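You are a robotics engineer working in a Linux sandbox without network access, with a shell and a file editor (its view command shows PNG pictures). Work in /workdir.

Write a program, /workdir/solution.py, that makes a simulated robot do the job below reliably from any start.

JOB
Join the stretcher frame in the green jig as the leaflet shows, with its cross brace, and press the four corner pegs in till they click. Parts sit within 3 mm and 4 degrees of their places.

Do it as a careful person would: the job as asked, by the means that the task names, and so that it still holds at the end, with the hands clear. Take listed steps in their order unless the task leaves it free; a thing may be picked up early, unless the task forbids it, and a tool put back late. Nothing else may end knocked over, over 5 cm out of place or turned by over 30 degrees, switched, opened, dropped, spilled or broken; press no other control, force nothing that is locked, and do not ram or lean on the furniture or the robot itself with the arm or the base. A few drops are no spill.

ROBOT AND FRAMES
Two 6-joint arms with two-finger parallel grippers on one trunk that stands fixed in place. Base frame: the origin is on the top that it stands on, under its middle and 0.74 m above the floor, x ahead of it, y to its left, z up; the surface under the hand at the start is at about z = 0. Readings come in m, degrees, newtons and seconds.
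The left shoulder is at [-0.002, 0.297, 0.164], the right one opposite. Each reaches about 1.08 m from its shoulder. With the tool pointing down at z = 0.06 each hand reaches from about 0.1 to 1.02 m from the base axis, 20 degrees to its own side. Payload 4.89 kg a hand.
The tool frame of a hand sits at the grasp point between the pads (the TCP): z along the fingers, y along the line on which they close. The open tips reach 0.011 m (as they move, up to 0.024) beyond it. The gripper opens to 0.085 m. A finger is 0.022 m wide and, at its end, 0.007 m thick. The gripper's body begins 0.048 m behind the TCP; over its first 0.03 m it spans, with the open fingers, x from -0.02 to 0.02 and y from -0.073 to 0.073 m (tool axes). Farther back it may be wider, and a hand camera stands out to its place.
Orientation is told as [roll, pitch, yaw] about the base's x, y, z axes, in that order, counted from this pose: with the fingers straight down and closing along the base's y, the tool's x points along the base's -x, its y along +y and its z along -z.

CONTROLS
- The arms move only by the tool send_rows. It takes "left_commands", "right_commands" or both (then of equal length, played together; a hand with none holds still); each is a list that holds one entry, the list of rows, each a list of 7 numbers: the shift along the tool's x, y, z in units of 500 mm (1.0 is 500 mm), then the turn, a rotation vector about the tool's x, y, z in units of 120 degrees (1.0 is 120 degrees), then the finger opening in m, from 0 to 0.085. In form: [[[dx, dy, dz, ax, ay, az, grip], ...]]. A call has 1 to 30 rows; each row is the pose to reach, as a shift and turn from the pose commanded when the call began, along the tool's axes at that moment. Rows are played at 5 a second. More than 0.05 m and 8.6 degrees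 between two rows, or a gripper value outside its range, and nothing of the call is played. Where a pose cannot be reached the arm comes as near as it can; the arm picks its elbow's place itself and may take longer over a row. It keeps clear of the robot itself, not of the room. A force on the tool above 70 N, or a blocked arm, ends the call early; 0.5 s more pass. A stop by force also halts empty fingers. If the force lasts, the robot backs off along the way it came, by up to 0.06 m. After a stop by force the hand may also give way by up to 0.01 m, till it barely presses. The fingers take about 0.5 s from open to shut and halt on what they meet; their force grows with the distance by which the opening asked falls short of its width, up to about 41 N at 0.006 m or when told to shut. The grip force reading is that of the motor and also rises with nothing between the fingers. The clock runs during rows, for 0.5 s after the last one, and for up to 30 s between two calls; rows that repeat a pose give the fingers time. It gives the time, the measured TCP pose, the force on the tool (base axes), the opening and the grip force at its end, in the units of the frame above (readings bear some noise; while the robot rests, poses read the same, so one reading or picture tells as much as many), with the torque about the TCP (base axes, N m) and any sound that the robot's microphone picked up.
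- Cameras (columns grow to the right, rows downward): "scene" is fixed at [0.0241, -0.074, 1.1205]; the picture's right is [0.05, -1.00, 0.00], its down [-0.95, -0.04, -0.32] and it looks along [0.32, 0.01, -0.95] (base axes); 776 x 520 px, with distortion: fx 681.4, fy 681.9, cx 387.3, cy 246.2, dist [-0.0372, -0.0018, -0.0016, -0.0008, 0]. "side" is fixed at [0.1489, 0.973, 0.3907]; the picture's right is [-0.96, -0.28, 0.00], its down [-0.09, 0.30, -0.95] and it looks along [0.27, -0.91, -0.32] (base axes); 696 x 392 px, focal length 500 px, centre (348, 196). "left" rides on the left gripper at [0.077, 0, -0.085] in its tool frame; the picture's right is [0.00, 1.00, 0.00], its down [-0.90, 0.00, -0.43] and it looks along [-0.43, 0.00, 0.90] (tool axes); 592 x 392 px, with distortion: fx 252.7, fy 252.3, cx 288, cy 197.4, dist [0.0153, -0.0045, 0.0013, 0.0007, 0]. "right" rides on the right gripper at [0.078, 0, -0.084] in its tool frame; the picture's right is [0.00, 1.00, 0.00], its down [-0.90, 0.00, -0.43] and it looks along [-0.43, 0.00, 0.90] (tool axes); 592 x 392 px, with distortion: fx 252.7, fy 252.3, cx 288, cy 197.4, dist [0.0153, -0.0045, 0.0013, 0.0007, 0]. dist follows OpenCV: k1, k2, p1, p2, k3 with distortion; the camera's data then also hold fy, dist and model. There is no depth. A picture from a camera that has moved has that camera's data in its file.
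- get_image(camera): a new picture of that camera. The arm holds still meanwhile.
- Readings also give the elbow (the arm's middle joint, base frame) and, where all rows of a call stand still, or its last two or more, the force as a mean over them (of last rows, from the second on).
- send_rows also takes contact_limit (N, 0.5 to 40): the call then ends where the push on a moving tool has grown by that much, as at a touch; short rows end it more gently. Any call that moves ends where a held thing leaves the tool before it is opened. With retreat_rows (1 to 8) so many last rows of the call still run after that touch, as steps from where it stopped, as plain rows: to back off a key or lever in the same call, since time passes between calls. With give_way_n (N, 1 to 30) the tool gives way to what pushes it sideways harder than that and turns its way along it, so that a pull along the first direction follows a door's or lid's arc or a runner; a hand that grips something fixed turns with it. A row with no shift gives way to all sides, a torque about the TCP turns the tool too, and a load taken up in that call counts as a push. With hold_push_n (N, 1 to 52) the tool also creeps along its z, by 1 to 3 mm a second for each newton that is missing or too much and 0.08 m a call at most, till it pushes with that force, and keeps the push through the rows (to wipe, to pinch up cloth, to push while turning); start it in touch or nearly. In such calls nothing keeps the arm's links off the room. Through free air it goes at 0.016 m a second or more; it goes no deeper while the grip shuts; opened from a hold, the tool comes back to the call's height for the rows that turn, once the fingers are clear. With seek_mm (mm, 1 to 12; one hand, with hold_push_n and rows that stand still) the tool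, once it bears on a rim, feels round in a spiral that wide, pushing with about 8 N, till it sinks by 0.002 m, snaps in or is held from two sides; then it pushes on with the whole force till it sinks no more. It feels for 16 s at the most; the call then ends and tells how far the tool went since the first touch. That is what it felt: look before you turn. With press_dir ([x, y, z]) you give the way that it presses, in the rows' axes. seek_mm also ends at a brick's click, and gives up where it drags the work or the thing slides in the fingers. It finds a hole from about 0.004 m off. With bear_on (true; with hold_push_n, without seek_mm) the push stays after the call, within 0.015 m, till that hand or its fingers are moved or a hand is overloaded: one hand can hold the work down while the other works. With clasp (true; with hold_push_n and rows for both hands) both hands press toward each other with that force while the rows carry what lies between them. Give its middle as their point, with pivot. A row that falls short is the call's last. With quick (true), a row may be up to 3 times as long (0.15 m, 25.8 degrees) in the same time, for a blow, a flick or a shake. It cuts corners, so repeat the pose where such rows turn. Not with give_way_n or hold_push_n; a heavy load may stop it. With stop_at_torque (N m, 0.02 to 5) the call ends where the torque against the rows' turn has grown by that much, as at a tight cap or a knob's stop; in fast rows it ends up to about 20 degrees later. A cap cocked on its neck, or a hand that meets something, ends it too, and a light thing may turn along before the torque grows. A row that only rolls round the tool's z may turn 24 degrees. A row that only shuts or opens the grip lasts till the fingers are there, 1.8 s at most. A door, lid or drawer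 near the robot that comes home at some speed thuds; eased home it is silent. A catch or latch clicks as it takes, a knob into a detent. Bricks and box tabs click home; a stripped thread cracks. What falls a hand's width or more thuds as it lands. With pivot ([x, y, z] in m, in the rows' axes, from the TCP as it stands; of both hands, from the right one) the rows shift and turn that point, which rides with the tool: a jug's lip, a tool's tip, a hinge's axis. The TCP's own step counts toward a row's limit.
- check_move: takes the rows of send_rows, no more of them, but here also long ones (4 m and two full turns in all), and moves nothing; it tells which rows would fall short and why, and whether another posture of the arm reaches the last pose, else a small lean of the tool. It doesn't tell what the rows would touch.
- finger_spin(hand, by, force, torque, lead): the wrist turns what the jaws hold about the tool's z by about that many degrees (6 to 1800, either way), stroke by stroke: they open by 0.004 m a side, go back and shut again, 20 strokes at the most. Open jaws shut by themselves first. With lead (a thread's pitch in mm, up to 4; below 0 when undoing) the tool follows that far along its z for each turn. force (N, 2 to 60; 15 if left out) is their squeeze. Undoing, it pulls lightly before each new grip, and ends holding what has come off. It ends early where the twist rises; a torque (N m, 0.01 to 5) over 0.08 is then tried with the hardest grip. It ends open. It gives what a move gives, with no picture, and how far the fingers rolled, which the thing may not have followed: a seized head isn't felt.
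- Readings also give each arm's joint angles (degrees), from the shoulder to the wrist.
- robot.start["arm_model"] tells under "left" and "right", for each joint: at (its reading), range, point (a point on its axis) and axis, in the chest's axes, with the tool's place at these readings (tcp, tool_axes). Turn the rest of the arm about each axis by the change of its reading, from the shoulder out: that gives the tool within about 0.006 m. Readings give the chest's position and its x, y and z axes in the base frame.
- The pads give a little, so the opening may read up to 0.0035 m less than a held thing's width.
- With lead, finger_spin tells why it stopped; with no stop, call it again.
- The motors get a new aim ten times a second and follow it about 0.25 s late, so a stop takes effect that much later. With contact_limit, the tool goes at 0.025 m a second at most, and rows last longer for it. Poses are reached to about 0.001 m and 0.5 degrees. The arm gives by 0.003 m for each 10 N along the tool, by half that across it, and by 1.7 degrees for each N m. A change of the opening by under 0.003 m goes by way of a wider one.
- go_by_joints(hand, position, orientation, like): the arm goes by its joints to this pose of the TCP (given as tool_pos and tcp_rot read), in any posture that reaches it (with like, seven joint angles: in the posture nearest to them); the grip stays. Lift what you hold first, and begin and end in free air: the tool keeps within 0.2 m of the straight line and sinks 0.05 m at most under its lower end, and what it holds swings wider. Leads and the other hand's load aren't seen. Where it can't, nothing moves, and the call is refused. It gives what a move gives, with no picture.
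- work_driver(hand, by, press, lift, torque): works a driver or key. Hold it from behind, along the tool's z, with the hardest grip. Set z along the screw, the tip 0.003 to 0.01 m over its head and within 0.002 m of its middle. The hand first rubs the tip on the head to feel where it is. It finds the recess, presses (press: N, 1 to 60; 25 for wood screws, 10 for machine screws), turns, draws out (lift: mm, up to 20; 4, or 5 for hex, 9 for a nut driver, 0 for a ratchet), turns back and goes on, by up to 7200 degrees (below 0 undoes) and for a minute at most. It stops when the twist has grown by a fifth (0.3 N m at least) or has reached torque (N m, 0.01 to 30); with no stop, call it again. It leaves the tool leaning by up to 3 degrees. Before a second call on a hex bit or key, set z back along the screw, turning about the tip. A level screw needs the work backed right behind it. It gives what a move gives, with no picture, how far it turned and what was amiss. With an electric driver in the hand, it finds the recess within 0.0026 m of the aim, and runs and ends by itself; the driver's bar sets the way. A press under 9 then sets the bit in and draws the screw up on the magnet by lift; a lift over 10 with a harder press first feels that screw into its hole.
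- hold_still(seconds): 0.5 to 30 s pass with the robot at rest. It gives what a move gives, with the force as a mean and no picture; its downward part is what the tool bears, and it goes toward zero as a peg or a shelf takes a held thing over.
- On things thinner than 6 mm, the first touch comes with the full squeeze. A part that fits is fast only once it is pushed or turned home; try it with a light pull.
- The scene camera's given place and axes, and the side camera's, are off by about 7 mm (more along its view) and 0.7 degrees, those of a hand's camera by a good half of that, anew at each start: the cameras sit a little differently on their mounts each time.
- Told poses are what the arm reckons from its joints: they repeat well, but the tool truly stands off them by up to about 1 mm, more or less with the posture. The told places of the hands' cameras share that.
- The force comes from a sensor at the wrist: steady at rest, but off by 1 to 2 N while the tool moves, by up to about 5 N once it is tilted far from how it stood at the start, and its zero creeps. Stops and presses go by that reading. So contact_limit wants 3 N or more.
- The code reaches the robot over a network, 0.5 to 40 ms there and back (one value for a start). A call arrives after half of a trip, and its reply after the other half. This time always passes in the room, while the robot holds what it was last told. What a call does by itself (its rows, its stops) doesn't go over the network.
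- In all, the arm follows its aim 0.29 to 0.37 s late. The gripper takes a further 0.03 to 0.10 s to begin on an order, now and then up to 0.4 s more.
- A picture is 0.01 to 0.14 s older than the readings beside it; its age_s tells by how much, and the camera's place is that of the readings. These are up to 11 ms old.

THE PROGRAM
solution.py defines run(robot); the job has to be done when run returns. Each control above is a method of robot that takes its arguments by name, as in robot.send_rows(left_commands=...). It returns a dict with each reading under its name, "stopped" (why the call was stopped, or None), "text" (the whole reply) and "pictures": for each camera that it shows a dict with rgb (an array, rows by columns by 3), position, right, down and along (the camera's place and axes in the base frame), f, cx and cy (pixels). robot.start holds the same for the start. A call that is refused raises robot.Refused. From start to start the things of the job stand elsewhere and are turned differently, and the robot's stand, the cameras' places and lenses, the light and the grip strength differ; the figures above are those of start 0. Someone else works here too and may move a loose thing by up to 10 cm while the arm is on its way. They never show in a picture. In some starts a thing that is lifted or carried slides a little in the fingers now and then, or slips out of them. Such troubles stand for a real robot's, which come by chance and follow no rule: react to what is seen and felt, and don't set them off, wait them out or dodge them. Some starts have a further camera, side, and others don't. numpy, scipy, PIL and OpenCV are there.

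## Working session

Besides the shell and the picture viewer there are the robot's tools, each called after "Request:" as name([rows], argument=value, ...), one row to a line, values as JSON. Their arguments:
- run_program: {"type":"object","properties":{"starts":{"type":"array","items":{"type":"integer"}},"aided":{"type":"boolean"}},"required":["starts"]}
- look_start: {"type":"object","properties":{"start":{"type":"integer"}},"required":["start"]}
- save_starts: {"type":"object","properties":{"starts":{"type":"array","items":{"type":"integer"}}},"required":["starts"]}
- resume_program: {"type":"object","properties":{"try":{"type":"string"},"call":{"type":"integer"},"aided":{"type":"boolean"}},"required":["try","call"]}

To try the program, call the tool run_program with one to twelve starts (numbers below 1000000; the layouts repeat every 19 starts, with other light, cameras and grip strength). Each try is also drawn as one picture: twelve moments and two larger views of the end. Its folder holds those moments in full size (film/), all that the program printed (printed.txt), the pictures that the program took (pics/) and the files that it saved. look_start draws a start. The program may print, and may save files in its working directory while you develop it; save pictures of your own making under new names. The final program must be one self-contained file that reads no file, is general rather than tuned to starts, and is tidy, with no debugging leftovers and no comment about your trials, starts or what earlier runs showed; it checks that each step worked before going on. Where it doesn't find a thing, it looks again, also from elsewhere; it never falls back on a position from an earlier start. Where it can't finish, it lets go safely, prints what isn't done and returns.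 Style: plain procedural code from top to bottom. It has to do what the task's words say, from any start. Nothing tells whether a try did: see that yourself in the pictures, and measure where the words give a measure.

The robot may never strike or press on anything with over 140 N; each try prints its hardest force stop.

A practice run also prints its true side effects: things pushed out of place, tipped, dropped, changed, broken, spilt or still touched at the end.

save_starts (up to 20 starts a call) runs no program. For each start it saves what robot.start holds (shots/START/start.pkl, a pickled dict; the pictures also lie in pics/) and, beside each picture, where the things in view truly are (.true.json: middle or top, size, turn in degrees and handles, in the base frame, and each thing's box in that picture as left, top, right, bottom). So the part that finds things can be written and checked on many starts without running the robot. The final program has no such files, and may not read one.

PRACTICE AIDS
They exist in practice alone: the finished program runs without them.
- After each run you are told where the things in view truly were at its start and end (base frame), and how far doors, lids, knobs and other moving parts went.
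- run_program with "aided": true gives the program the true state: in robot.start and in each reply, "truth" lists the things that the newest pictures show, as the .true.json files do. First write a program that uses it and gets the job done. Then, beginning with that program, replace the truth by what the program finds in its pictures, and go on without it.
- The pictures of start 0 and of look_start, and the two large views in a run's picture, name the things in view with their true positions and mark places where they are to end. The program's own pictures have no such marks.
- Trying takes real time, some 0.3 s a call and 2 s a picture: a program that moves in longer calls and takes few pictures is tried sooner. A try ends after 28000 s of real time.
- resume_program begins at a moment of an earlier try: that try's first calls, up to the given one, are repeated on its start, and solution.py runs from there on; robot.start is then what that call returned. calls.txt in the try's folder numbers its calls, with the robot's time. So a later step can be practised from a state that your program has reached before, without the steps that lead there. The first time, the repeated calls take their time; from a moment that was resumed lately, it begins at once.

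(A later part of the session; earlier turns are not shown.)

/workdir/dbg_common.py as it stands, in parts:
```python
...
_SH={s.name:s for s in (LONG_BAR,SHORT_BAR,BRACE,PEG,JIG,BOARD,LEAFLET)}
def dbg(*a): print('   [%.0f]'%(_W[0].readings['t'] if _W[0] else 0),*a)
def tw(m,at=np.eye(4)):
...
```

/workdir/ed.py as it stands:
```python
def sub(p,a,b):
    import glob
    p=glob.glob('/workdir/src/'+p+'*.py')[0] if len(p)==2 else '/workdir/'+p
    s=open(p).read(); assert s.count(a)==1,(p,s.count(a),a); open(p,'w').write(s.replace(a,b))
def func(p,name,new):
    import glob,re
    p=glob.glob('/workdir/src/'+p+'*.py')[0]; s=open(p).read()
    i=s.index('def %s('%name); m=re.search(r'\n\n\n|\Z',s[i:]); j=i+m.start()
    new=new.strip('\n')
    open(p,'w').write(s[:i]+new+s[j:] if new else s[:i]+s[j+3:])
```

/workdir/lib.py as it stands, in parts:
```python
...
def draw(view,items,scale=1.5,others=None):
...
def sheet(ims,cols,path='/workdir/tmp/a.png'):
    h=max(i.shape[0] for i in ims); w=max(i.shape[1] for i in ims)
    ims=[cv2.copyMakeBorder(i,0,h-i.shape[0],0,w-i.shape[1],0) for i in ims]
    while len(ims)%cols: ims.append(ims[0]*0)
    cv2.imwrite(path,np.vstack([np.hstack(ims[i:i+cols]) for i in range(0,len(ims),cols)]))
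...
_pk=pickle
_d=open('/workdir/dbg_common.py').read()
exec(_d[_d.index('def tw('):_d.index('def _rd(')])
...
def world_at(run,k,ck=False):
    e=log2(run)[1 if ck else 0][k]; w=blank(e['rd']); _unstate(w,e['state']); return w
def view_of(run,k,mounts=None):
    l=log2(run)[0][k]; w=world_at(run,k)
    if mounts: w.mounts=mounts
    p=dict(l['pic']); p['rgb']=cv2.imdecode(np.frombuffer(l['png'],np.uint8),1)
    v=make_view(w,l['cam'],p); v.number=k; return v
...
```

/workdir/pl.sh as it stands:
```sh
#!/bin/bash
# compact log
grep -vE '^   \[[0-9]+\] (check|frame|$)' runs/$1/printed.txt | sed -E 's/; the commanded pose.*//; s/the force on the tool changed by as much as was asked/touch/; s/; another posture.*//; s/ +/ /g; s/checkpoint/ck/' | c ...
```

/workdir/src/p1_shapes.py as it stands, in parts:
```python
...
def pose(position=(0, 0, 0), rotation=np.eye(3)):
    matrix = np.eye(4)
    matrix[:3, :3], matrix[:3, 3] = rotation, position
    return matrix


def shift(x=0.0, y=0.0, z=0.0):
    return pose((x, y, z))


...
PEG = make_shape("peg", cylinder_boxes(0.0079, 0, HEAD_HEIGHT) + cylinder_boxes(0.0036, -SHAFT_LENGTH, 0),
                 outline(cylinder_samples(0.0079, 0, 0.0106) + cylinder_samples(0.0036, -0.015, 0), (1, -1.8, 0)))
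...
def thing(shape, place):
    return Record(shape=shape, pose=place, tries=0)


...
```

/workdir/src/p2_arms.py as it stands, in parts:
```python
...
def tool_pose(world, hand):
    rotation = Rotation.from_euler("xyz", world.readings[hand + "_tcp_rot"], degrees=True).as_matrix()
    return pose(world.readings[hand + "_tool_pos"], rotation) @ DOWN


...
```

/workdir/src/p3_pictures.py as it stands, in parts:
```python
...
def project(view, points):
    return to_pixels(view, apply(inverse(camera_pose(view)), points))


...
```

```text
== checkpoint 35 t 902.7 cpu 71 pics 98 joined 8 loose 0 {'right': 'peg'}
   [903] held 98 [1.03 0.73 0.64 0.78] 17 mm [-0.1  0.5 -0. ] deg [-0.1  0.1  0.1]
   [903] meet [0.1871 0.0703 0.2027] [[ 30.   4. 122.  93.  31.  37.]] [[ 66. -22. 135. 131. 114.  24.]]
   [915] held 99 [1.03 0.75 0.69 0.8 ] 16 mm [ 0. -0.  0.] deg [-0.   0.1 -0. ]
   [915] taker sees 0.81 34 mm [ 0.9 -0.3  0.1] deg [-0.  -0.3 -0. ]
   [919] taker sees 0.80 36 mm [ 0.   0.1 -0.4] deg [-0.3 -0.5 -0. ]
   [923] forces [-0.3, -0.4, 0.2] [-1.9, -0.9, -1.8]
== checkpoint 36 t 932.4 cpu 73 pics 102 joined 8 loose 0 {'left': 'peg'}
   [932] held 102 [0.97 0.74 0.59 0.57] 23 mm [-0.1  0.   0.2] deg [ 0.1 -0.1  0. ]
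   [932] place left [ 0.111  -0.0855  0.018 ] cost 0.0 0.03 [[ 11.  -0. 133. 133.  90.  -6.]]
   [938] held 103 [0.71 0.39 0.51 0.55] 21 mm [-0.   0.1  0.2] deg [-0.  -0.2  0. ]
   [938] frame mm [0.4 0.1 0.6] deg [-0.1 -0.  -0.1] [[0.86, 46.0], [0.0, 0.0], [0.88, 50.0], [0.0, 0.0], [1.0, 24.0], [0.0, 0.0], [0.0, 0.0], [0.0, 0.0], [0.86, 36.0]]
   [938] correction mm [-0.1  1.7 -1.3] deg [-0.   0.   0.2]
   [947] lowered [ 0.4 -0.9  2.6] [0.1, -0.1, -1.0] [-0.02, 0.02, 0.03] stopped in row 8 ( None
   [958] lowered [0.4 0.3 8.1] [0.7, -0.4, 2.3] [0.06, 0.08, 0.02] stopped in row 9 ( snap
== checkpoint 37 t 959.6 cpu 74 pics 104 joined 9 loose 0 {}
   [971] check 104 peg 1.00 48 mm [ 0.4 -0.3 -0.2] deg [ 0.1 -0.8 -0. ]
   [971] check 104 cross brace 0.90 84 mm [ 0.6 -0.7 -0. ] deg [0.1 0.1 0.1]
   [971] check 104 peg 0.99 48 mm [ 1.1  0.3 -1.1] deg [ 0.6 -0.8  0.1]
   [971] check 104 peg 0.98 49 mm [ 0.3  0.4 -0.9] deg [ 0.6  0.9 -0.1]
   [971] check 104 peg 1.00 48 mm [ 0.2  0.2 -0.5] deg [0.1 0.7 0.1]
   [971] check 104 short bar 0.88 121 mm [-0.1 -0.6  0. ] deg [-0.2  0.1  0. ]
   [971] check 104 short bar 0.87 123 mm [ 0.8  0.3 -0.3] deg [ 1.4 -0.1 -0.2]
   [971] check 104 long bar 0.84 127 mm [ 0.5  0.  -0.3] deg [-1.  -0.  -0.1]
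   [971] check 104 long bar 0.94 118 mm [ 0.9  0.3 -0.3] deg [ 0.7 -0.2 -0.1]
== checkpoint 38 t 971.1 cpu 75 pics 106 joined 9 loose 0 {}
The frame is joined, and its four pegs are pressed home.
real 1305 {'get_image': (106, 133), 'check_move': (109, 76), 'send_rows': (389, 996), 'hold_still': (1, 2)} 21:08:36
cpu 74.62918767 pics 106

start 16: the program ran to its end; ended at 773 s after 494 calls; force stops 0; side effects: none; picture: runs/015_start16/film.png
truly, at the start (base frame, m): stretcher jig middle [0.265, 0.087, 0.028], turned -173.0 degrees; long stretcher bar middle [0.286, 0.276, 0.023], turned 177.0 degrees; short stretcher bar middle [0.361, -0.102, 0.023], turned 3.0 degrees; long stretcher bar middle [0.39, 0.39, 0.023], turned 13.0 degrees; short stretcher bar middle [0.307, -0.345, 0.009], turned -176.0 degrees; cross brace middle [0.315, 0.517, 0.009], turned 179.0 degrees; corner peg middle [0.135, -0.254, 0.014], turned 150.0 degrees; corner peg middle [0.244, -0.168, 0.028], turned 21.0 degrees; corner peg middle [0.305, -0.169, 0.028], turned -105.0 degrees; corner peg middle [0.483, -0.201, 0.014], turned 114.0 degrees; stretcher leaflet middle [0.586, 0.116, 0.133], turned -90.0 degrees; stretcher work board middle [0.309, 0.098, 0.016], turned -90.0 degrees
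truly, at the end (base frame, m): stretcher jig middle [0.265, 0.087, 0.028], turned -173.0 degrees; long stretcher bar middle [0.276, 0.002, 0.043], turned 7.0 degrees; short stretcher bar middle [0.375, 0.101, 0.043], turned 97.0 degrees; long stretcher bar middle [0.254, 0.172, 0.043], turned 7.0 degrees; short stretcher bar middle [0.155, 0.074, 0.043], turned 97.0 degrees; cross brace middle [0.265, 0.087, 0.043], turned 97.0 degrees; corner peg middle [0.144, 0.158, 0.05], turned -178.0 degrees; corner peg middle [0.386, 0.016, 0.05], turned 46.0 degrees; corner peg middle [0.165, -0.012, 0.05], turned -95.0 degrees; corner peg middle [0.364, 0.186, 0.05], turned 159.0 degrees; stretcher leaflet middle [0.586, 0.116, 0.133], turned -90.0 degrees; stretcher work board middle [0.309, 0.098, 0.016], turned -90.0 degrees
.99 50 mm [-0.4  0.1 -0.4] deg [-0.4  0.2  0.2]
   [688] check 75 peg 1.00 50 mm [-0.1  0.1  0.1] deg [-0.3  1.   0.2]
   [688] check 75 peg 0.99 49 mm [-0.  -0.1 -0.5] deg [-0.4 -0.5 -0.1]
   [688] check 75 short bar 0.95 134 mm [ 0.6  0.2 -0.6] deg [-0.7 -0.4 -0.2]
   [688] check 75 short bar 0.91 115 mm [ 0.   0.2 -0.1] deg [-1.  -0.   0.3]
   [688] check 75 cross brace 0.91 99 mm [-0.2 -0.2 -0.1] deg [ 0.5 -0.3  0.1]
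   [688] check 75 long bar 0.90 139 mm [-0.6  0.1  0.1] deg [0.7 0.2 0.1]
   [688] check 75 long bar 0.92 118 mm [-0.7  0.2 -0.4] deg [ 0.2 -0.1 -0. ]
== checkpoint 27 t 688.4 cpu 58 pics 77 joined 8 loose 1 {}
   [698] pick peg [ 0.1344 -0.2539  0.016 ] [ 0. -0.  1.] fit 0.99 left cost 2.3 0.03
   [712] hover 0.87 36 mm [ 0.5  1.  -0. ] deg [ 0. -0. -0.]
== checkpoint 28 t 722.4 cpu 60 pics 80 joined 8 loose 0 {'left': 'peg'}
   [722] held 80 [0.96 0.53 0.59 0.75] 18 mm [-0.1 -0.3  0.3] deg [ 0.  -0.4  0. ]
   [722] place left [-0.111   0.0855  0.018 ] cost 0.0 0.03 [[ 43. -24. 150. 126.  90.   5.]]
   [728] held 81 [0.77 0.47 0.42 0.51] 20 mm [-0.   0.1  0.2] deg [-0.  -0.1  0. ]
   [728] frame mm [0.8 0.1 0. ] deg [-0.1 -0.   0.1] [[0.88, 50.0], [0.0, 0.0], [0.68, 19.0], [0.0, 0.0], [0.0, 0.0], [0.76, 31.0], [0.0, 0.0], [0.0, 0.0], [0.0, 0.0]]
   [728] correction mm [-0.   0.6  0. ] deg [-0.1  0.2 -0.1]
   [738] lowered [ 0.7 -0.1  4.8] [0.3, -0.7, -1.5] [0.06, 0.01, 0.01] stopped in row 7 ( None
   [748] lowered [ 0.4 -0.4  8.1] [0.4, -0.6, 0.8] [0.04, -0.02, 0.02] stopped in row 9 ( snap
== checkpoint 29 t 749.9 cpu 61 pics 82 joined 9 loose 0 {}
   [761] check 82 peg 0.99 50 mm [-0.3  0.  -0.7] deg [ 0.7  0.7 -0.1]
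   [761] check 82 peg 1.00 47 mm [ 0.2  0.3 -0.9] deg [ 0.3 -0.4 -0. ]
   [761] check 82 peg 1.00 47 mm [-0.3  0.1 -0.6] deg [ 0.2  0.5 -0.1]
   [761] check 82 peg 1.00 48 mm [-0.   0.  -0.5] deg [ 0.1 -0.7 -0.1]
   [761] check 82 short bar 0.86 122 mm [ 0.6  0.1 -0.2] deg [-1.1  0.2  0. ]
   [761] check 82 short bar 0.93 121 mm [-0.1  0.3  0. ] deg [-0.9  0.1  0.1]
   [761] check 82 cross brace 0.90 84 mm [-0.1 -0.1 -0.3] deg [0.2 0.1 0.3]
   [761] check 82 long bar 0.92 118 mm [ 0.3  0.1 -0.3] deg [ 0.3 -0.1 -0. ]
   [761] check 82 long bar 0.89 126 mm [-0.9  0.1 -0. ] deg [-0.8  0.1 -0. ]
== checkpoint 30 t 761.2 cpu 62 pics 84 joined 9 loose 0 {}
The frame is joined, and its four pegs are pressed home.
real 1021 {'get_image': (84, 103), 'check_move': (90, 62), 'send_rows': (320, 776)} 21:08:14
cpu 62.239021665 pics 84

start 17: the program ran to its end; ended at 788 s after 469 calls; force stops 0; side effects: none; picture: runs/015_start17/film.png
truly, at the start (base frame, m): stretcher jig middle [0.359, 0.098, 0.028], turned -90.0 degrees; long stretcher bar middle [0.359, 0.3, 0.023], turned 0.0 degrees; short stretcher bar middle [0.359, -0.104, 0.023], turned 0.0 degrees; long stretcher bar middle [0.359, 0.368, 0.023], turned 0.0 degrees; short stretcher bar middle [0.376, -0.361, 0.009], turned -5.0 degrees; cross brace middle [0.41, 0.501, 0.022], turned 30.0 degrees; corner peg middle [0.447, -0.297, 0.028], turned 174.0 degrees; corner peg middle [0.189, -0.271, 0.014], turned -44.0 degrees; corner peg middle [0.235, -0.23, 0.028], turned -25.0 degrees; corner peg middle [0.174, -0.185, 0.014], turned 139.0 degrees; stretcher leaflet middle [0.627, 0.098, 0.133], turned -90.0 degrees; stretcher work board middle [0.359, 0.098, 0.016], turned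 -90.0 degrees
truly, at the end (base frame, m): stretcher jig middle [0.359, 0.098, 0.028], turned -90.0 degrees; long stretcher bar middle [0.274, 0.099, 0.043], turned -90.0 degrees; short stretcher bar middle [0.359, -0.012, 0.043], turned 0.0 degrees; long stretcher bar middle [0.445, 0.098, 0.043], turned 90.0 degrees; short stretcher bar middle [0.359, 0.21, 0.043], turned 0.0 degrees; cross brace middle [0.359, 0.099, 0.043], turned 0.0 degrees; corner peg middle [0.273, -0.012, 0.05], turned -68.0 degrees; corner peg middle [0.445, -0.013, 0.049], turned 1.0 degrees; corner peg middle [0.274, 0.21, 0.05], turned 20.0 degrees; corner peg middle [0.445, 0.209, 0.05], turned -143.0 degrees; stretcher leaflet middle [0.627, 0.098, 0.133], turned -90.0 degrees; stretcher work board middle [0.359, 0.098, 0.016], turned -90.0 degrees
 1.00 41 mm [ 0.4 -0.2  0.1] deg [-0.1  0.5  0.1]
   [691] check 72 peg 1.00 48 mm [ 0.5 -0.1 -0.2] deg [ 0.1 -0.6  0. ]
   [691] check 72 peg 1.00 49 mm [ 0.5 -0.5  0. ] deg [-0.1 -0.9  0.1]
   [691] check 72 short bar 0.90 112 mm [ 0.1 -0.7  0.1] deg [-0.3  0.3  0.1]
   [691] check 72 short bar 0.94 139 mm [-0.3 -0.4 -0.2] deg [1.5 0.1 0.1]
   [691] check 72 cross brace 0.92 89 mm [-0.1 -0.5 -0. ] deg [ 0.3  0.1 -0.2]
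   [691] check 72 long bar 0.88 128 mm [ 0.2 -0.4 -0.1] deg [-0.1  0.2 -0.1]
   [691] check 72 long bar 0.93 151 mm [ 0.4 -0.6 -0.3] deg [-0.8 -0.   0.1]
== checkpoint 26 t 691.0 cpu 57 pics 74 joined 8 loose 1 {}
   [700] pick peg [ 0.1895 -0.2716  0.016 ] [-0. -0.  1.] fit 0.85 left cost 2.3 0.03
   [720] hover 0.84 36 mm [-1.   0.2 -0. ] deg [-0. -0.  0.]
== checkpoint 27 t 731.6 cpu 60 pics 77 joined 8 loose 0 {'left': 'peg'}
   [732] held 77 [0.93 0.63 0.55 0.56] 22 mm [ 0.2 -0.1  0.4] deg [-0.1 -0.4 -0.3]
   [732] place left [-0.111  -0.0855  0.018 ] cost 0.0 0.03 [[ 35.  21. 106. 128.  90.   5.]]
   [738] held 78 [0.86 0.53 0.47 0.53] 24 mm [-0.2  0.1  0.4] deg [-0.  -0.4  0. ]
   [738] frame mm [0.8 0.1 0.3] deg [0.  0.  0.1] [[0.87, 37.0], [0.0, 0.0], [0.93, 48.0], [0.71, 19.0], [0.96, 28.0], [0.0, 0.0], [0.0, 0.0], [0.0, 0.0], [0.0, 0.0]]
   [738] correction mm [ 0.6  0.8 -0. ] deg [ 0.   0.5 -0.1]
   [748] lowered [ 0.3 -0.2  3.4] [-0.3, -0.5, -0.7] [0.06, -0.07, 0.03] stopped in row 9 ( None
   [759] lowered [-0.3 -0.5  7.3] [-0.2, 0.0, 1.6] [0.03, -0.01, 0.06] stopped in row 10  snap
== checkpoint 28 t 760.4 cpu 61 pics 79 joined 9 loose 0 {}
   [772] check 79 peg 0.98 48 mm [ 0.2 -0.3 -0.9] deg [0.1 0.7 0. ]
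   [772] check 79 peg 0.96 49 mm [ 0.1 -0.2 -1. ] deg [ 0.5  1.2 -0.2]
   [772] check 79 peg 0.97 49 mm [ 0.8 -0.1 -0.9] deg [ 0.5 -1.3  0.1]
   [772] check 79 peg 0.98 48 mm [ 0.5 -0.5 -0.7] deg [-0.  -0.8 -0.1]
   [772] check 79 short bar 0.88 122 mm [-0.  -0.6  0.3] deg [-0.7  0.   0.1]
   [772] check 79 short bar 0.76 121 mm [-0.4 -0.5  0.2] deg [1.7 0.1 0.2]
   [772] check 79 cross brace 0.91 84 mm [-0.3 -0.6  0.1] deg [-0.1  0.1 -0.2]
   [772] check 79 long bar 0.85 126 mm [ 0.1 -0.5 -0.4] deg [-1.9  0.4 -0. ]
   [772] check 79 long bar 0.92 118 mm [ 1.  -0.2 -0.2] deg [ 0.8 -0.2 -0. ]
== checkpoint 29 t 771.9 cpu 62 pics 81 joined 9 loose 0 {}
The frame is joined, and its four pegs are pressed home.
real 1063 {'get_image': (81, 100), 'check_move': (82, 61), 'send_rows': (306, 815)} 21:08:38
cpu 61.645034139 pics 81

start 18: the program ran to its end; ended at 813 s after 486 calls; force stops 0; side effects: none; picture: runs/015_start18/film.png
truly, at the start (base frame, m): stretcher jig middle [0.268, 0.094, 0.028], turned -2.0 degrees; long stretcher bar middle [0.309, 0.3, 0.023], turned 0.0 degrees; short stretcher bar middle [0.309, -0.104, 0.023], turned 0.0 degrees; long stretcher bar middle [0.309, 0.368, 0.023], turned 0.0 degrees; short stretcher bar middle [0.309, -0.172, 0.023], turned 0.0 degrees; cross brace middle [0.372, 0.526, 0.011], turned 4.0 degrees; corner peg middle [0.36, -0.337, 0.014], turned -19.0 degrees; corner peg middle [0.486, -0.228, 0.014], turned 79.0 degrees; corner peg middle [0.171, -0.16, 0.028], turned 34.0 degrees; corner peg middle [0.478, -0.161, 0.014], turned -30.0 degrees; stretcher leaflet middle [0.577, 0.098, 0.133], turned -90.0 degrees; stretcher work board middle [0.309, 0.098, 0.016], turned -90.0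 degrees
truly, at the end (base frame, m): stretcher jig middle [0.268, 0.094, 0.028], turned -2.0 degrees; long stretcher bar middle [0.265, 0.009, 0.043], turned -2.0 degrees; short stretcher bar middle [0.379, 0.091, 0.043], turned 88.0 degrees; long stretcher bar middle [0.271, 0.179, 0.043], turned 178.0 degrees; short stretcher bar middle [0.157, 0.097, 0.043], turned -92.0 degrees; cross brace middle [0.268, 0.094, 0.043], turned 88.0 degrees; corner peg middle [0.16, 0.183, 0.049], turned -177.0 degrees; corner peg middle [0.154, 0.012, 0.05], turned 96.0 degrees; corner peg middle [0.382, 0.176, 0.05], turned 80.0 degrees; corner peg middle [0.376, 0.006, 0.05], turned -50.0 degrees; stretcher leaflet middle [0.577, 0.098, 0.133], turned -90.0 degrees; stretcher work board middle [0.309, 0.098, 0.016], turned -90.0 degrees
1 mm [ 0.4  0.3 -0.3] deg [ 0.1 -0.2  0. ]
   [722] check 75 peg 0.99 48 mm [-0.1 -0.6 -0.6] deg [-0.1  0.5 -0. ]
   [722] check 75 peg 0.99 49 mm [ 0.  -0.3 -0.7] deg [-0.7  0.8 -0. ]
   [722] check 75 short bar 0.84 135 mm [ 0.2 -0.5  0.1] deg [ 0.2 -0.2 -0.2]
   [722] check 75 short bar 0.87 121 mm [-0.4 -0.2  0.3] deg [ 1.5 -0.2  0. ]
   [722] check 75 cross brace 0.92 84 mm [-0.3 -0.7  0. ] deg [ 0.2 -0.3 -0. ]
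   [722] check 75 long bar 0.94 119 mm [ 0.3 -0.3 -0.3] deg [-0.2  0.  -0.1]
   [722] check 75 long bar 0.87 126 mm [ 0.3 -0.  -0.1] deg [ 1.6 -0.1  0.3]
== checkpoint 27 t 721.5 cpu 61 pics 77 joined 8 loose 1 {}
   [732] pick peg [ 0.3596 -0.337   0.016 ] [0. 0. 1.] fit 0.95 right cost 0.9 0.03
   [736] hover 0.95 36 mm [ 0. -0. -0.] deg [-0. -0.  0.]
== checkpoint 28 t 747.3 cpu 63 pics 80 joined 8 loose 0 {'right': 'peg'}
   [747] held 80 [1.03 0.77 0.78 0.74] 24 mm [-0.2 -0.1  0.4] deg [-0.1 -0.4  0.2]
   [747] place right [ 0.111  -0.0855  0.018 ] cost 0.7 0.03 [[ 65.  22. 107. 135.  83. -53.]]
   [764] held 81 [0.93 0.68 0.65 0.65] 24 mm [-0.1 -0.   0.3] deg [ 0.  -0.2 -0. ]
   [764] frame mm [ 0.5  0.5 -0.2] deg [ 0.1 -0.1 -0.1] [[0.91, 40.0], [0.0, 0.0], [0.96, 42.0], [0.84, 19.0], [0.0, 0.0], [0.97, 29.0], [0.0, 0.0], [0.0, 0.0], [0.0, 0.0]]
   [764] correction mm [-1.1  0.8  0.2] deg [-0.1  0.2 -0.1]
   [775] lowered [ 0.4 -0.3  3.8] [-0.2, -0.1, -0.3] [-0.06, -0.04, -0.02] stopped in row 8 ( None
   [786] lowered [0.8 0.2 8. ] [-0.6, -0.5, 1.7] [-0.01, 0.01, -0.01] stopped in row 10  snap
== checkpoint 29 t 788.0 cpu 64 pics 82 joined 9 loose 0 {}
   [800] check 82 peg 1.00 48 mm [ 0.2 -0.1 -0.4] deg [-0.3 -0.8 -0. ]
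   [800] check 82 peg 1.00 50 mm [ 0.6  0.3 -0.7] deg [ 0.3 -0.8  0.1]
   [800] check 82 peg 1.00 49 mm [-0.1 -0.5 -0.6] deg [ 0.2  0.8 -0.1]
   [800] check 82 peg 1.00 48 mm [-0.1 -0.3 -0.5] deg [-0.2  0.3  0.1]
   [800] check 82 short bar 0.89 123 mm [ 0.1 -0.6 -0. ] deg [-0.1  0.1 -0.4]
   [800] check 82 short bar 0.90 121 mm [-0.6 -0.2  0. ] deg [ 0.9 -0.2  0. ]
   [800] check 82 cross brace 0.92 84 mm [-0.2 -0.7  0.1] deg [0.1 0.2 0. ]
   [800] check 82 long bar 0.89 126 mm [-0.1 -0.2 -0.1] deg [-0.6  0.2  0. ]
   [800] check 82 long bar 0.95 118 mm [ 0.2 -0.3 -0.3] deg [0.4 0.3 0.2]
== checkpoint 30 t 800.2 cpu 65 pics 84 joined 9 loose 0 {}
The frame is joined, and its four pegs are pressed home.
real 1120 {'get_image': (84, 109), 'check_move': (88, 63), 'send_rows': (314, 848)} 21:08:38
cpu 65.338535119 pics 84
```

```bash
cd /workdir && python - <<'E'
from ed import *
sub('dbg_common.py',"def dbg(*a): print('   [%.0f]'%(_W[0].readings['t'] if _W[0] else 0),*a)","""import builtins as _bi
_F=open('dbg.txt','w')
def _say(*a): _bi.print(*a,file=_F,flush=True)
def print(*a):
    _say(*a)
    if not str(a[0]).startswith(('==','real','cpu')): _bi.print(*[str(x)[:200] for x in a])
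def dbg(*a): _say('   [%.0f]'%(_W[0].readings['t'] if _W[0] else 0),*a)""")
sub('pl.sh',"runs/$1/printed.txt","$(ls runs/$1/dbg.txt runs/$1/printed.txt 2>/dev/null | head -1)")
E
cat > an.sh <<'E'
#!/bin/bash
# anomalies in a batch
for d in runs/$1_start*; do r=$(basename $d); echo "--- $r"; ./pl.sh $r ${2:-170} | grep -E 'Setback|PLAY|DISAGREES|HEARD|forgot|doubtful|not confirmed|searched|drag|put down|left the|not in its|Not done|While|grip gap|Error|stopped in row.*blocked'; done
E
chmod +x an.sh; ./an.sh 015
```

```text
--- 015_start1
--- 015_start11
PLAY left 5 short by [0.0009 0.1 ] joints [-14.6, -15.0, 0.0, 140.1, 125.0, 89.9, 165.6] other [ -8. -12. 104. 92. 90. 0.] 
 stopped in row 7 (left hand): the held thing left the tool
Setback: the left hand was stopped: stopped in row 7 (left hand): the held thing left the tool
The long bar has left the fingers.
 [184] searched for long bar [0.3592 0.3685 0.0889] found
PLAY left 5 short by [0.0004 0. ] joints [-40.2, -25.9, 0.0, 146.0, 120.3, 89.9, 14.6] other [ -8. -12. 104. 92. 90. 0.] 
 stopped in row 7 (left hand): the held thing left the tool
Setback: the left hand was stopped: stopped in row 7 (left hand): the held thing left the tool
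The cross brace has left the fingers.
 [380] searched for cross brace [0.3475 0.4911 0.0891] found
--- 015_start13
PLAY left 40 short by [ 0.2301 82.3729] joints [-6.2, -11.9, 0.0, 136.1, 118.6, 87.6, 75.8] other [ -8. -12. 104. 92. 90. -0.] 
 stopped in row 8 (left hand): the held thing left the tool
Setback: the left arm was stopped: stopped in row 8 (left hand): the held thing left the tool
The cross brace has left the fingers.
 [336] searched for cross brace [0.3855 0.3211 0.0895] found
Setback: the cross brace cannot be made out between the fingers.
The cross brace has left the fingers.
 [383] searched for cross brace [0.3847 0.3837 0.0888] found
Setback: the cross brace cannot be made out between the fingers.
The cross brace has left the fingers.
 [432] searched for cross brace [0.3936 0.3813 0.0886] found
 if len(_CK)>_MAXSTALL and len(_CK[-_MAXSTALL]['state']['joined'])>=len(world.joined): raise RuntimeError('stalled')
RuntimeError: stalled
--- 015_start15
 [737] ROBOT DISAGREES right 26 0 [[13.0, 3.0, 122.0, 88.0, 102.0, -52.0], [44.0, 1.0, 85.0, 64.0, 99.0, -32.0], [75.0, 1.0, 49.0, 41.0, 94.0, -13.0]] [ -8. -12. 104. 92.
PLAY left 23 short by [ 0.4556 45.141 ] joints [54.8, 34.1, 0.0, 76.7, 110.9, 89.9, -7.0] other [98. 2. 21. 23. 90. 0.] 
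 stopped in row 8 (left hand): the held thing left the tool
Setback: the left arm was stopped: stopped in row 8 (left hand): the held thing left the tool
The peg has left the fingers.
A cross brace is not in its seat.
 [797] searched for peg [ 0.3562 -0.2332 0.1076] found
--- 015_start16
 [253] drag cross brace [0.3152 0.5173 0.009 ] [0.0052 0.0193 0. ] left
 [262] dragged mm [ -9.6 -16.8 -0.1] deg [0. 0.2 0. ] [-0.3, -3.9, 6.8]
--- 015_start17
--- 015_start18
--- 015_start2
Setback: the left hand was stopped: stopped in row 4 (left hand): touch
 [154] forgot long bar [0.3597 0.2496 0.023 ] 0.08 179
 [208] searched for long bar [0.3597 0.2496 0.023 ] found
--- 015_start3
 [570] not confirmed peg [ 0.4361 -0.2403 0.03 ] None 62
 [570] doubtful peg [ 0.4355 -0.2399 0.03 ] [-0. -0. 1.] 0.66
 [570] searched for peg [ 0.4361 -0.2403 0.03 ] found
A peg is not in its seat.
 [664] not confirmed peg [ 0.4436 -0.018 0.0526] None 72
 [664] searched for peg [ 0.4436 -0.018 0.0526] found
 [682] not confirmed peg [ 0.4117 -0.0992 0.0214] None 74
 [693] doubtful peg [ 0.4107 -0.0986 0.0214] [ 1. -0. 0.] 0.67
 [693] searched for peg [ 0.4117 -0.0992 0.0214] found
--- 015_start5
 [335] drag short bar [ 0.3591 -0.154 0.023 ] [-0.0173 -0.01 0. ] left
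 [345] dragged mm [ -9.7 -16.4 0.2] deg [-0.2 -0.1 -0.1] [1.7, 1.1, 4.4]
 [574] ROBOT DISAGREES right 26 0 [[63.0, -7.0, 134.0, 95.0, 114.0, 2.0], [75.0, -7.0, 94.0, 65.0, 106.0, -2.0], [87.0, -6.0, 54.0, 35.0, 97.0, -6.0]] [ -8. -12. 104. 92.
 [574] ROBOT DISAGREES right 26 0 [[63.0, -7.0, 134.0, 95.0, 114.0, 2.0], [67.0, -5.0, 92.0, 65.0, 110.0, -3.0], [79.0, -2.0, 53.0, 39.0, 102.0, -4.0]] [ -8. -12. 104. 92
 [586] ROBOT DISAGREES left 27 1 [[-8.0, -12.0, 104.0, 92.0, 90.0, 0.0], [22.0, 4.0, 99.0, 107.0, 91.0, 4.0], [52.0, 20.0, 93.0, 122.0, 92.0, 8.0]] [98. 2. 22. 24. 90. 0.
 [586] ROBOT DISAGREES left 27 1 [[-8.0, -12.0, 104.0, 92.0, 90.0, 0.0], [21.0, 2.0, 99.0, 105.0, 91.0, 4.0], [50.0, 18.0, 93.0, 120.0, 92.0, 8.0]] [98. 2. 22. 24. 90. 0.
 [586] ROBOT DISAGREES left 27 1 [[-8.0, -12.0, 104.0, 92.0, 90.0, 0.0], [20.0, 4.0, 98.0, 105.0, 89.0, 5.0], [50.0, 19.0, 93.0, 120.0, 91.0, 9.0]] [98. 2. 22. 24. 90. 0.
Setback: there is no clear way for the left arm.
 [602] ROBOT DISAGREES right 26 0 [[98.0, 2.0, 22.0, 24.0, 90.0, 0.0], [64.0, 9.0, 46.0, 45.0, 92.0, -44.0], [29.0, 16.0, 73.0, 68.0, 92.0, -87.0]] [ -8. -12. 104. 92. 90
 [629] grip gap 0.0 0.016
Setback: the fingers did not get the peg.
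 [659] forgot peg [ 0.5118 -0.3098 0.03 ] 0.01 36
 [732] doubtful peg [ 0.4913 -0.2293 0.0214] [1. 0. 0.] 0.69
 [732] searched for peg [ 0.5118 -0.3098 0.03 ] found
 [743] not confirmed peg [ 0.4913 -0.2293 0.0214] None 75
 [757] searched for peg [ 0.4913 -0.2293 0.0214] found
 [767] not confirmed peg [ 0.4915 -0.2295 0.0214] None 79
 [774] searched for peg [ 0.4915 -0.2295 0.0214] found
 [790] not confirmed peg [ 0.4916 -0.2289 0.0214] None 83
 [804] searched for peg [ 0.4916 -0.2289 0.0214] found
 [812] not confirmed peg [ 0.4913 -0.2291 0.0206] None 87
 [821] doubtful peg [ 0.4914 -0.229 0.0214] [ 1. -0. 0.] 0.69
 [821] searched for peg [ 0.4913 -0.2291 0.0206] found
 [837] not confirmed peg [ 0.4914 -0.229 0.0214] None 91
 [850] doubtful peg [ 0.4909 -0.2277 0.0244] [-0.02 -0.46 -0.89] 0.68
 [850] searched for peg [ 0.4914 -0.229 0.0214] found
 [860] not confirmed peg [ 0.4909 -0.2277 0.0244] None 95
 if len(_CK)>_MAXSTALL and len(_CK[-_MAXSTALL]['state']['joined'])>=len(world.joined): raise RuntimeError('stalled')
RuntimeError: stalled
--- 015_start8
 [653] doubtful peg [ 0.4547 -0.3388 0.03 ] [-0. 0. 1.] 0.67
--- 015_start9
 [297] drag cross brace [0.3025 0.5144 0.009 ] [0.0247 0.0247 0. ] left
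 [309] dragged mm [ 15.9 -30.4 -3.5] deg [-0.1 0.2 0.1] [-4.2, -0.6, 9.4]
 [324] not confirmed cross brace [0.3272 0.5392 0.009 ] None 35
 [324] searched for cross brace [0.3272 0.5392 0.009 ] found
```

```bash
cd /workdir && ./pl.sh 015_start3 170 | awk '/ck 19 /,/ck 31 /' | head -60; echo; ./pl.sh 015_start5 170 | awk '/ck 20 /,/ck 25 /' | grep -v DISAG | head -30; echo; grep -B12 -A12 "cross brace is not" runs/015_start15/printed.txt | cut -c1-150
```

```text
== ck 19 t 547.9 cpu 46 pics 60 joined 6 loose 3 {}
== ck 20 t 557.6 cpu 47 pics 62 joined 6 loose 3 {}
 [570] not confirmed peg [ 0.4361 -0.2403 0.03 ] None 62
 [570] doubtful peg [ 0.4355 -0.2399 0.03 ] [-0. -0. 1.] 0.66
== ck 21 t 570.2 cpu 48 pics 64 joined 6 loose 3 {}
 [570] searched for peg [ 0.4361 -0.2403 0.03 ] found
== ck 22 t 570.2 cpu 48 pics 64 joined 6 loose 3 {}
 [583] pick peg [ 0.4347 -0.2399 0.03 ] [-0. 0. 1.] fit 0.67 right cost 0.8 0.03
 [589] hover 0.76 34 mm [ 0.7 -0.4 -0. ] deg [ 0. -0. 0.]
== ck 23 t 598.7 cpu 52 pics 67 joined 6 loose 2 {'right': 'peg'}
 [599] held 67 [0.82 0.5 0.69 0.28] 10 mm [-0.5 0.3 0.1] deg [-0.1 -0.5 0.1]
 [599] place right [-0.111 -0.0855 0.018 ] cost 0.1 0.03 [[ 33. 23. 101. 113. 90. 3.]]
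 [611] held 68 [0.62 0.64 0.58 0.67] 28 mm [-8.6 0.2 9. ] deg [-0. 18.1 -0. ]
 [611] correction mm [17.2 -0.1 -5.8] deg [ -0.3 -18.1 0.1]
 [616] held 69 [0.77 0.49 0.46 0.34] 23 mm [-0.2 0.1 -0. ] deg [-0. -0.1 -0. ]
 [616] correction mm [0.7 0.2 0.3] deg [-0.4 0.1 0.1]
 [625] lowered [-0. 0.2 7. ] [-0.3, 0.8, 1.7] [-0.13, -0.1, -0.02] stopped in row 6 ( None
 [636] lowered [ 0. -0. -1.6] [-0.6, 0.4, 0.2] [-0.02, -0.09, -0.03] None None
 [638] lowered [ 0.5 1. -1.2] [-0.8, 0.0, -0.2] [0.0, -0.13, 0.03] None None
== ck 24 t 640.1 cpu 54 pics 70 joined 7 loose 2 {}
A peg is not in its seat.
== ck 25 t 654.2 cpu 55 pics 72 joined 6 loose 3 {}
 [664] not confirmed peg [ 0.4436 -0.018 0.0526] None 72
 [664] found peg [ 0.4117 -0.0992 0.0214] [ 1. -0. -0.] 0.88
== ck 26 t 663.6 cpu 56 pics 74 joined 6 loose 3 {}
 [664] searched for peg [ 0.4436 -0.018 0.0526] found
== ck 27 t 663.6 cpu 56 pics 74 joined 6 loose 3 {}
 [682] not confirmed peg [ 0.4117 -0.0992 0.0214] None 74
== ck 28 t 681.8 cpu 57 pics 76 joined 6 loose 2 {}
 [693] doubtful peg [ 0.4107 -0.0986 0.0214] [ 1. -0. 0.] 0.67
 [693] searched for peg [ 0.4117 -0.0992 0.0214] found
== ck 29 t 692.6 cpu 57 pics 78 joined 6 loose 3 {}
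 [702] pick peg [ 0.4107 -0.0985 0.0214] [-1. -0. 0.] fit 0.83 right cost 5.3 0.03
 [712] hover 0.72 40 mm [0. 0.3 0.7] deg [-0.2 0. -0. ]
== ck 30 t 723.1 cpu 61 pics 81 joined 6 loose 2 {'right': 'peg'}
 [723] held 81 [0.82 0.57 0.74 0.59] 18 mm [ 0. 0. -0.1] deg [-0.2 -0. 0.2]
 [723] place right [-0.111 -0.0855 0.018 ] cost 1.4 0.03 [[ 35. 34. 141. 229. 94. 3.]]
 [732] held 82 [0.85 0.6 0.72 0.1 ] 17 mm [-0.1 0.2 -0.1] deg [-0. -0. 0.]
 [732] correction mm [ 0.6 0.3 -0.3] deg [ 0.3 -0.1 -0. ]
 [741] lowered [-0.4 -0.2 4.7] [-2.1, -2.6, -3.9] [0.32, -0.56, 0.1] stopped in row 9 ( None
 [759] lowered [0.4 0.3 8.4] [0.4, -0.5, 2.5] [0.08, 0.06, 0.04] stopped in row 9 ( snap
== ck 31 t 760.3 cpu 62 pics 83 joined 7 loose 2 {}

== ck 20 t 550.8 cpu 47 pics 59 joined 6 loose 3 {}
== ck 21 t 562.3 cpu 48 pics 61 joined 6 loose 3 {}
 [574] pick peg [ 0.1399 -0.3109 0.0074] [-1. -0. -0.] fit 0.97 left cost 4.9 0.022
Setback: there is no clear way for the left arm.
== ck 22 t 586.0 cpu 52 pics 63 joined 6 loose 3 {}
 [610] pick peg [ 0.5119 -0.31 0.03 ] [ 0. -0. 1.] fit 0.85 right cost 0.0 0.03
 [620] hover 0.83 34 mm [-0.1 0.2 -0. ] deg [-0. -0. -0.]
 [629] grip gap 0.0 0.016
Setback: the fingers did not get the peg.
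== ck 23 t 630.2 cpu 56 pics 66 joined 6 loose 3 {}
 [659] forgot peg [ 0.5118 -0.3098 0.03 ] 0.01 36
 [659] pick peg [ 0.2294 -0.4027 0.016 ] [-0. -0. 1.] fit 0.91 left cost 2.3 0.03
 [666] hover 0.86 34 mm [ 0. 0.1 -0. ] deg [-0. -0. 0.]
== ck 24 t 677.1 cpu 60 pics 69 joined 6 loose 1 {'left': 'peg'}
 [677] held 69 [1.02 0.77 0.68 0.5 ] 28 mm [-0.1 0.3 0.2] deg [-0.3 -0.2 0.2]
 [677] place left [-0.111 -0.0855 0.018 ] cost 0.1 0.03 [[ 28. 7. 130. 147. 89. -3.]]
 [684] held 70 [1.05 0.8 0.73 0.64] 23 mm [-0.1 -0. 0.2] deg [ 0. -0.2 -0. ]
 [684] correction mm [ 1.2 0.5 -0.4] deg [-0.2 -0.1 -0.4]
 [694] lowered [-0.1 -0.5 3.9] [0.3, -0.6, -1.7] [0.02, -0.02, 0.03] stopped in row 9 ( None
 [705] lowered [-0.4 -0.8 8.4] [0.7, -0.1, 0.5] [-0.05, 0.09, -0.01] stopped in row 9 ( snap
== ck 25 t 707.0 cpu 61 pics 71 joined 7 loose 1 {}

PLAY left 23 short by [ 0.4556 45.141 ] joints [54.8, 34.1, 0.0, 76.7, 110.9, 89.9, -7.0] other [98.  2. 21. 23. 90.  0.] 
   stopped in row 8 (left hand): the held thing left the tool; the commanded pose is now the measured one
Setback: the left arm was stopped: stopped in row 8 (left hand): the held thing left the tool; the commanded pose is now the measured one.
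   [772] 
== checkpoint 29 t 771.7 cpu 62 pics 84 joined 8 loose 0 {'left': 'peg'}
The peg has left the fingers.
   [784] check 84 peg 0.99 47 mm [ 0.6 -0.  -0.3] deg [ 0.2 -0.2 -0.1]
   [784] check 84 peg 0.99 46 mm [ 0.4  0.4 -0.5] deg [-0.   0.4  0.2]
   [784] check 84 peg 0.96 48 mm [-0.4  0.5 -0.5] deg [ 0.3  0.5 -0.1]
   [784] check 84 short bar 0.95 140 mm [-0.1 -0.5  0.1] deg [-0.8 -0.   0.1]
   [784] check 84 short bar 0.88 116 mm [ 0.7 -0.2  1.4] deg [0.5 0.9 0.1]
   [784] check 84 cross brace 0.91 89 mm [-2.6 -0.7  2.3] deg [-0.4  1.3 -0. ]
A cross brace is not in its seat.
   [784] check 84 long bar 0.95 119 mm [ 1.4 -0.   0. ] deg [-0.2  0.1 -0.4]
   [784] check 84 long bar 0.90 148 mm [0.7 0.2 0. ] deg [ 0.  -0.  -0.1]
== checkpoint 30 t 784.4 cpu 62 pics 86 joined 7 loose 1 {}
   [797] found peg [ 0.3724 -0.3298  0.0074] [ 1. -0.  0.] 0.98
   [797] searched for peg [ 0.3562 -0.2332  0.1076] found
== checkpoint 31 t 797.4 cpu 63 pics 88 joined 7 loose 2 {}
   [813] pick cross brace [0.3267 0.1104 0.0486] [ 0.05 -0.01  1.  ] fit 0.91 left cost 0.7 0.036
   [823] hover 0.96 42 mm [-0.1 -0.1  0.1] deg [ 0.  -0.1 -0. ]
== checkpoint 32 t 832.8 cpu 67 pics 91 joined 7 loose 1 {'left': 'cross brace'}
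   [833] held 91 [0.87 0.79 0.77 0.77] 14 mm [-0.  -0.2  1.1] deg [0.3 0.9 0.1]
   [833] place left [0.    0.    0.009] cost 0.1 0.036 [[ 32.   1. 136. 137.  90.  30.]]
   [836] held 92 [0.87 0.79 0.76 0.75] 14 mm [ 0.1 -0.   0.8] deg [-0.  1.  0.]
```

```bash
cd /workdir && cat >> lib.py <<'E'
def crop(run,k,point,items=None,half=55,scale=4,gamma=0.8,text=''):
    v=view_of(run,k); im=draw(v,items or [],scale,[]); im=cv2.copyMakeBorder(im,*[half*scale]*4,0)
    c=(np.clip(project(v,np.array(point,float)[None])[0],0,np.array(v.free.shape[::-1])-1)*scale).astype(int)
    im=im[c[1]:c[1]+2*half*scale,c[0]:c[0]+2*half*scale].copy(); im=(255*(im/255)**gamma).astype(np.uint8)
    cv2.putText(im,'%s %d %s %s'%(run[4:],k,v.camera,text),(5,20),0,0.55,(255,255,0),2); return im
E
python - <<'E'
from lib import *
run='015_start3'; ims=[]
for k in (62,63,64,66):
    p=thing(PEG,shift(0.4361,-0.2403,0.03)); ims.append(crop(run,k,p.pose[:3,3],[p],40,5))
for k,k2 in ((67,68),(68,69),(69,69)):
    w=world_at(run,k2); p=thing(PEG,tool_pose(world_at(run,k),'right')@w.held['right'].pose); ims.append(crop(run,k,p.pose[:3,3],[p],40,5))
ims.append(crop(run,74,(0.4117,-0.0992,0.0214),[],40,5))
run='015_start5'
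for k in (75,76,79,80): ims.append(crop(run,k,(0.4913,-0.2293,0.0214),[],40,5))
sheet(ims,4)
E
```

```text
(no output)
```

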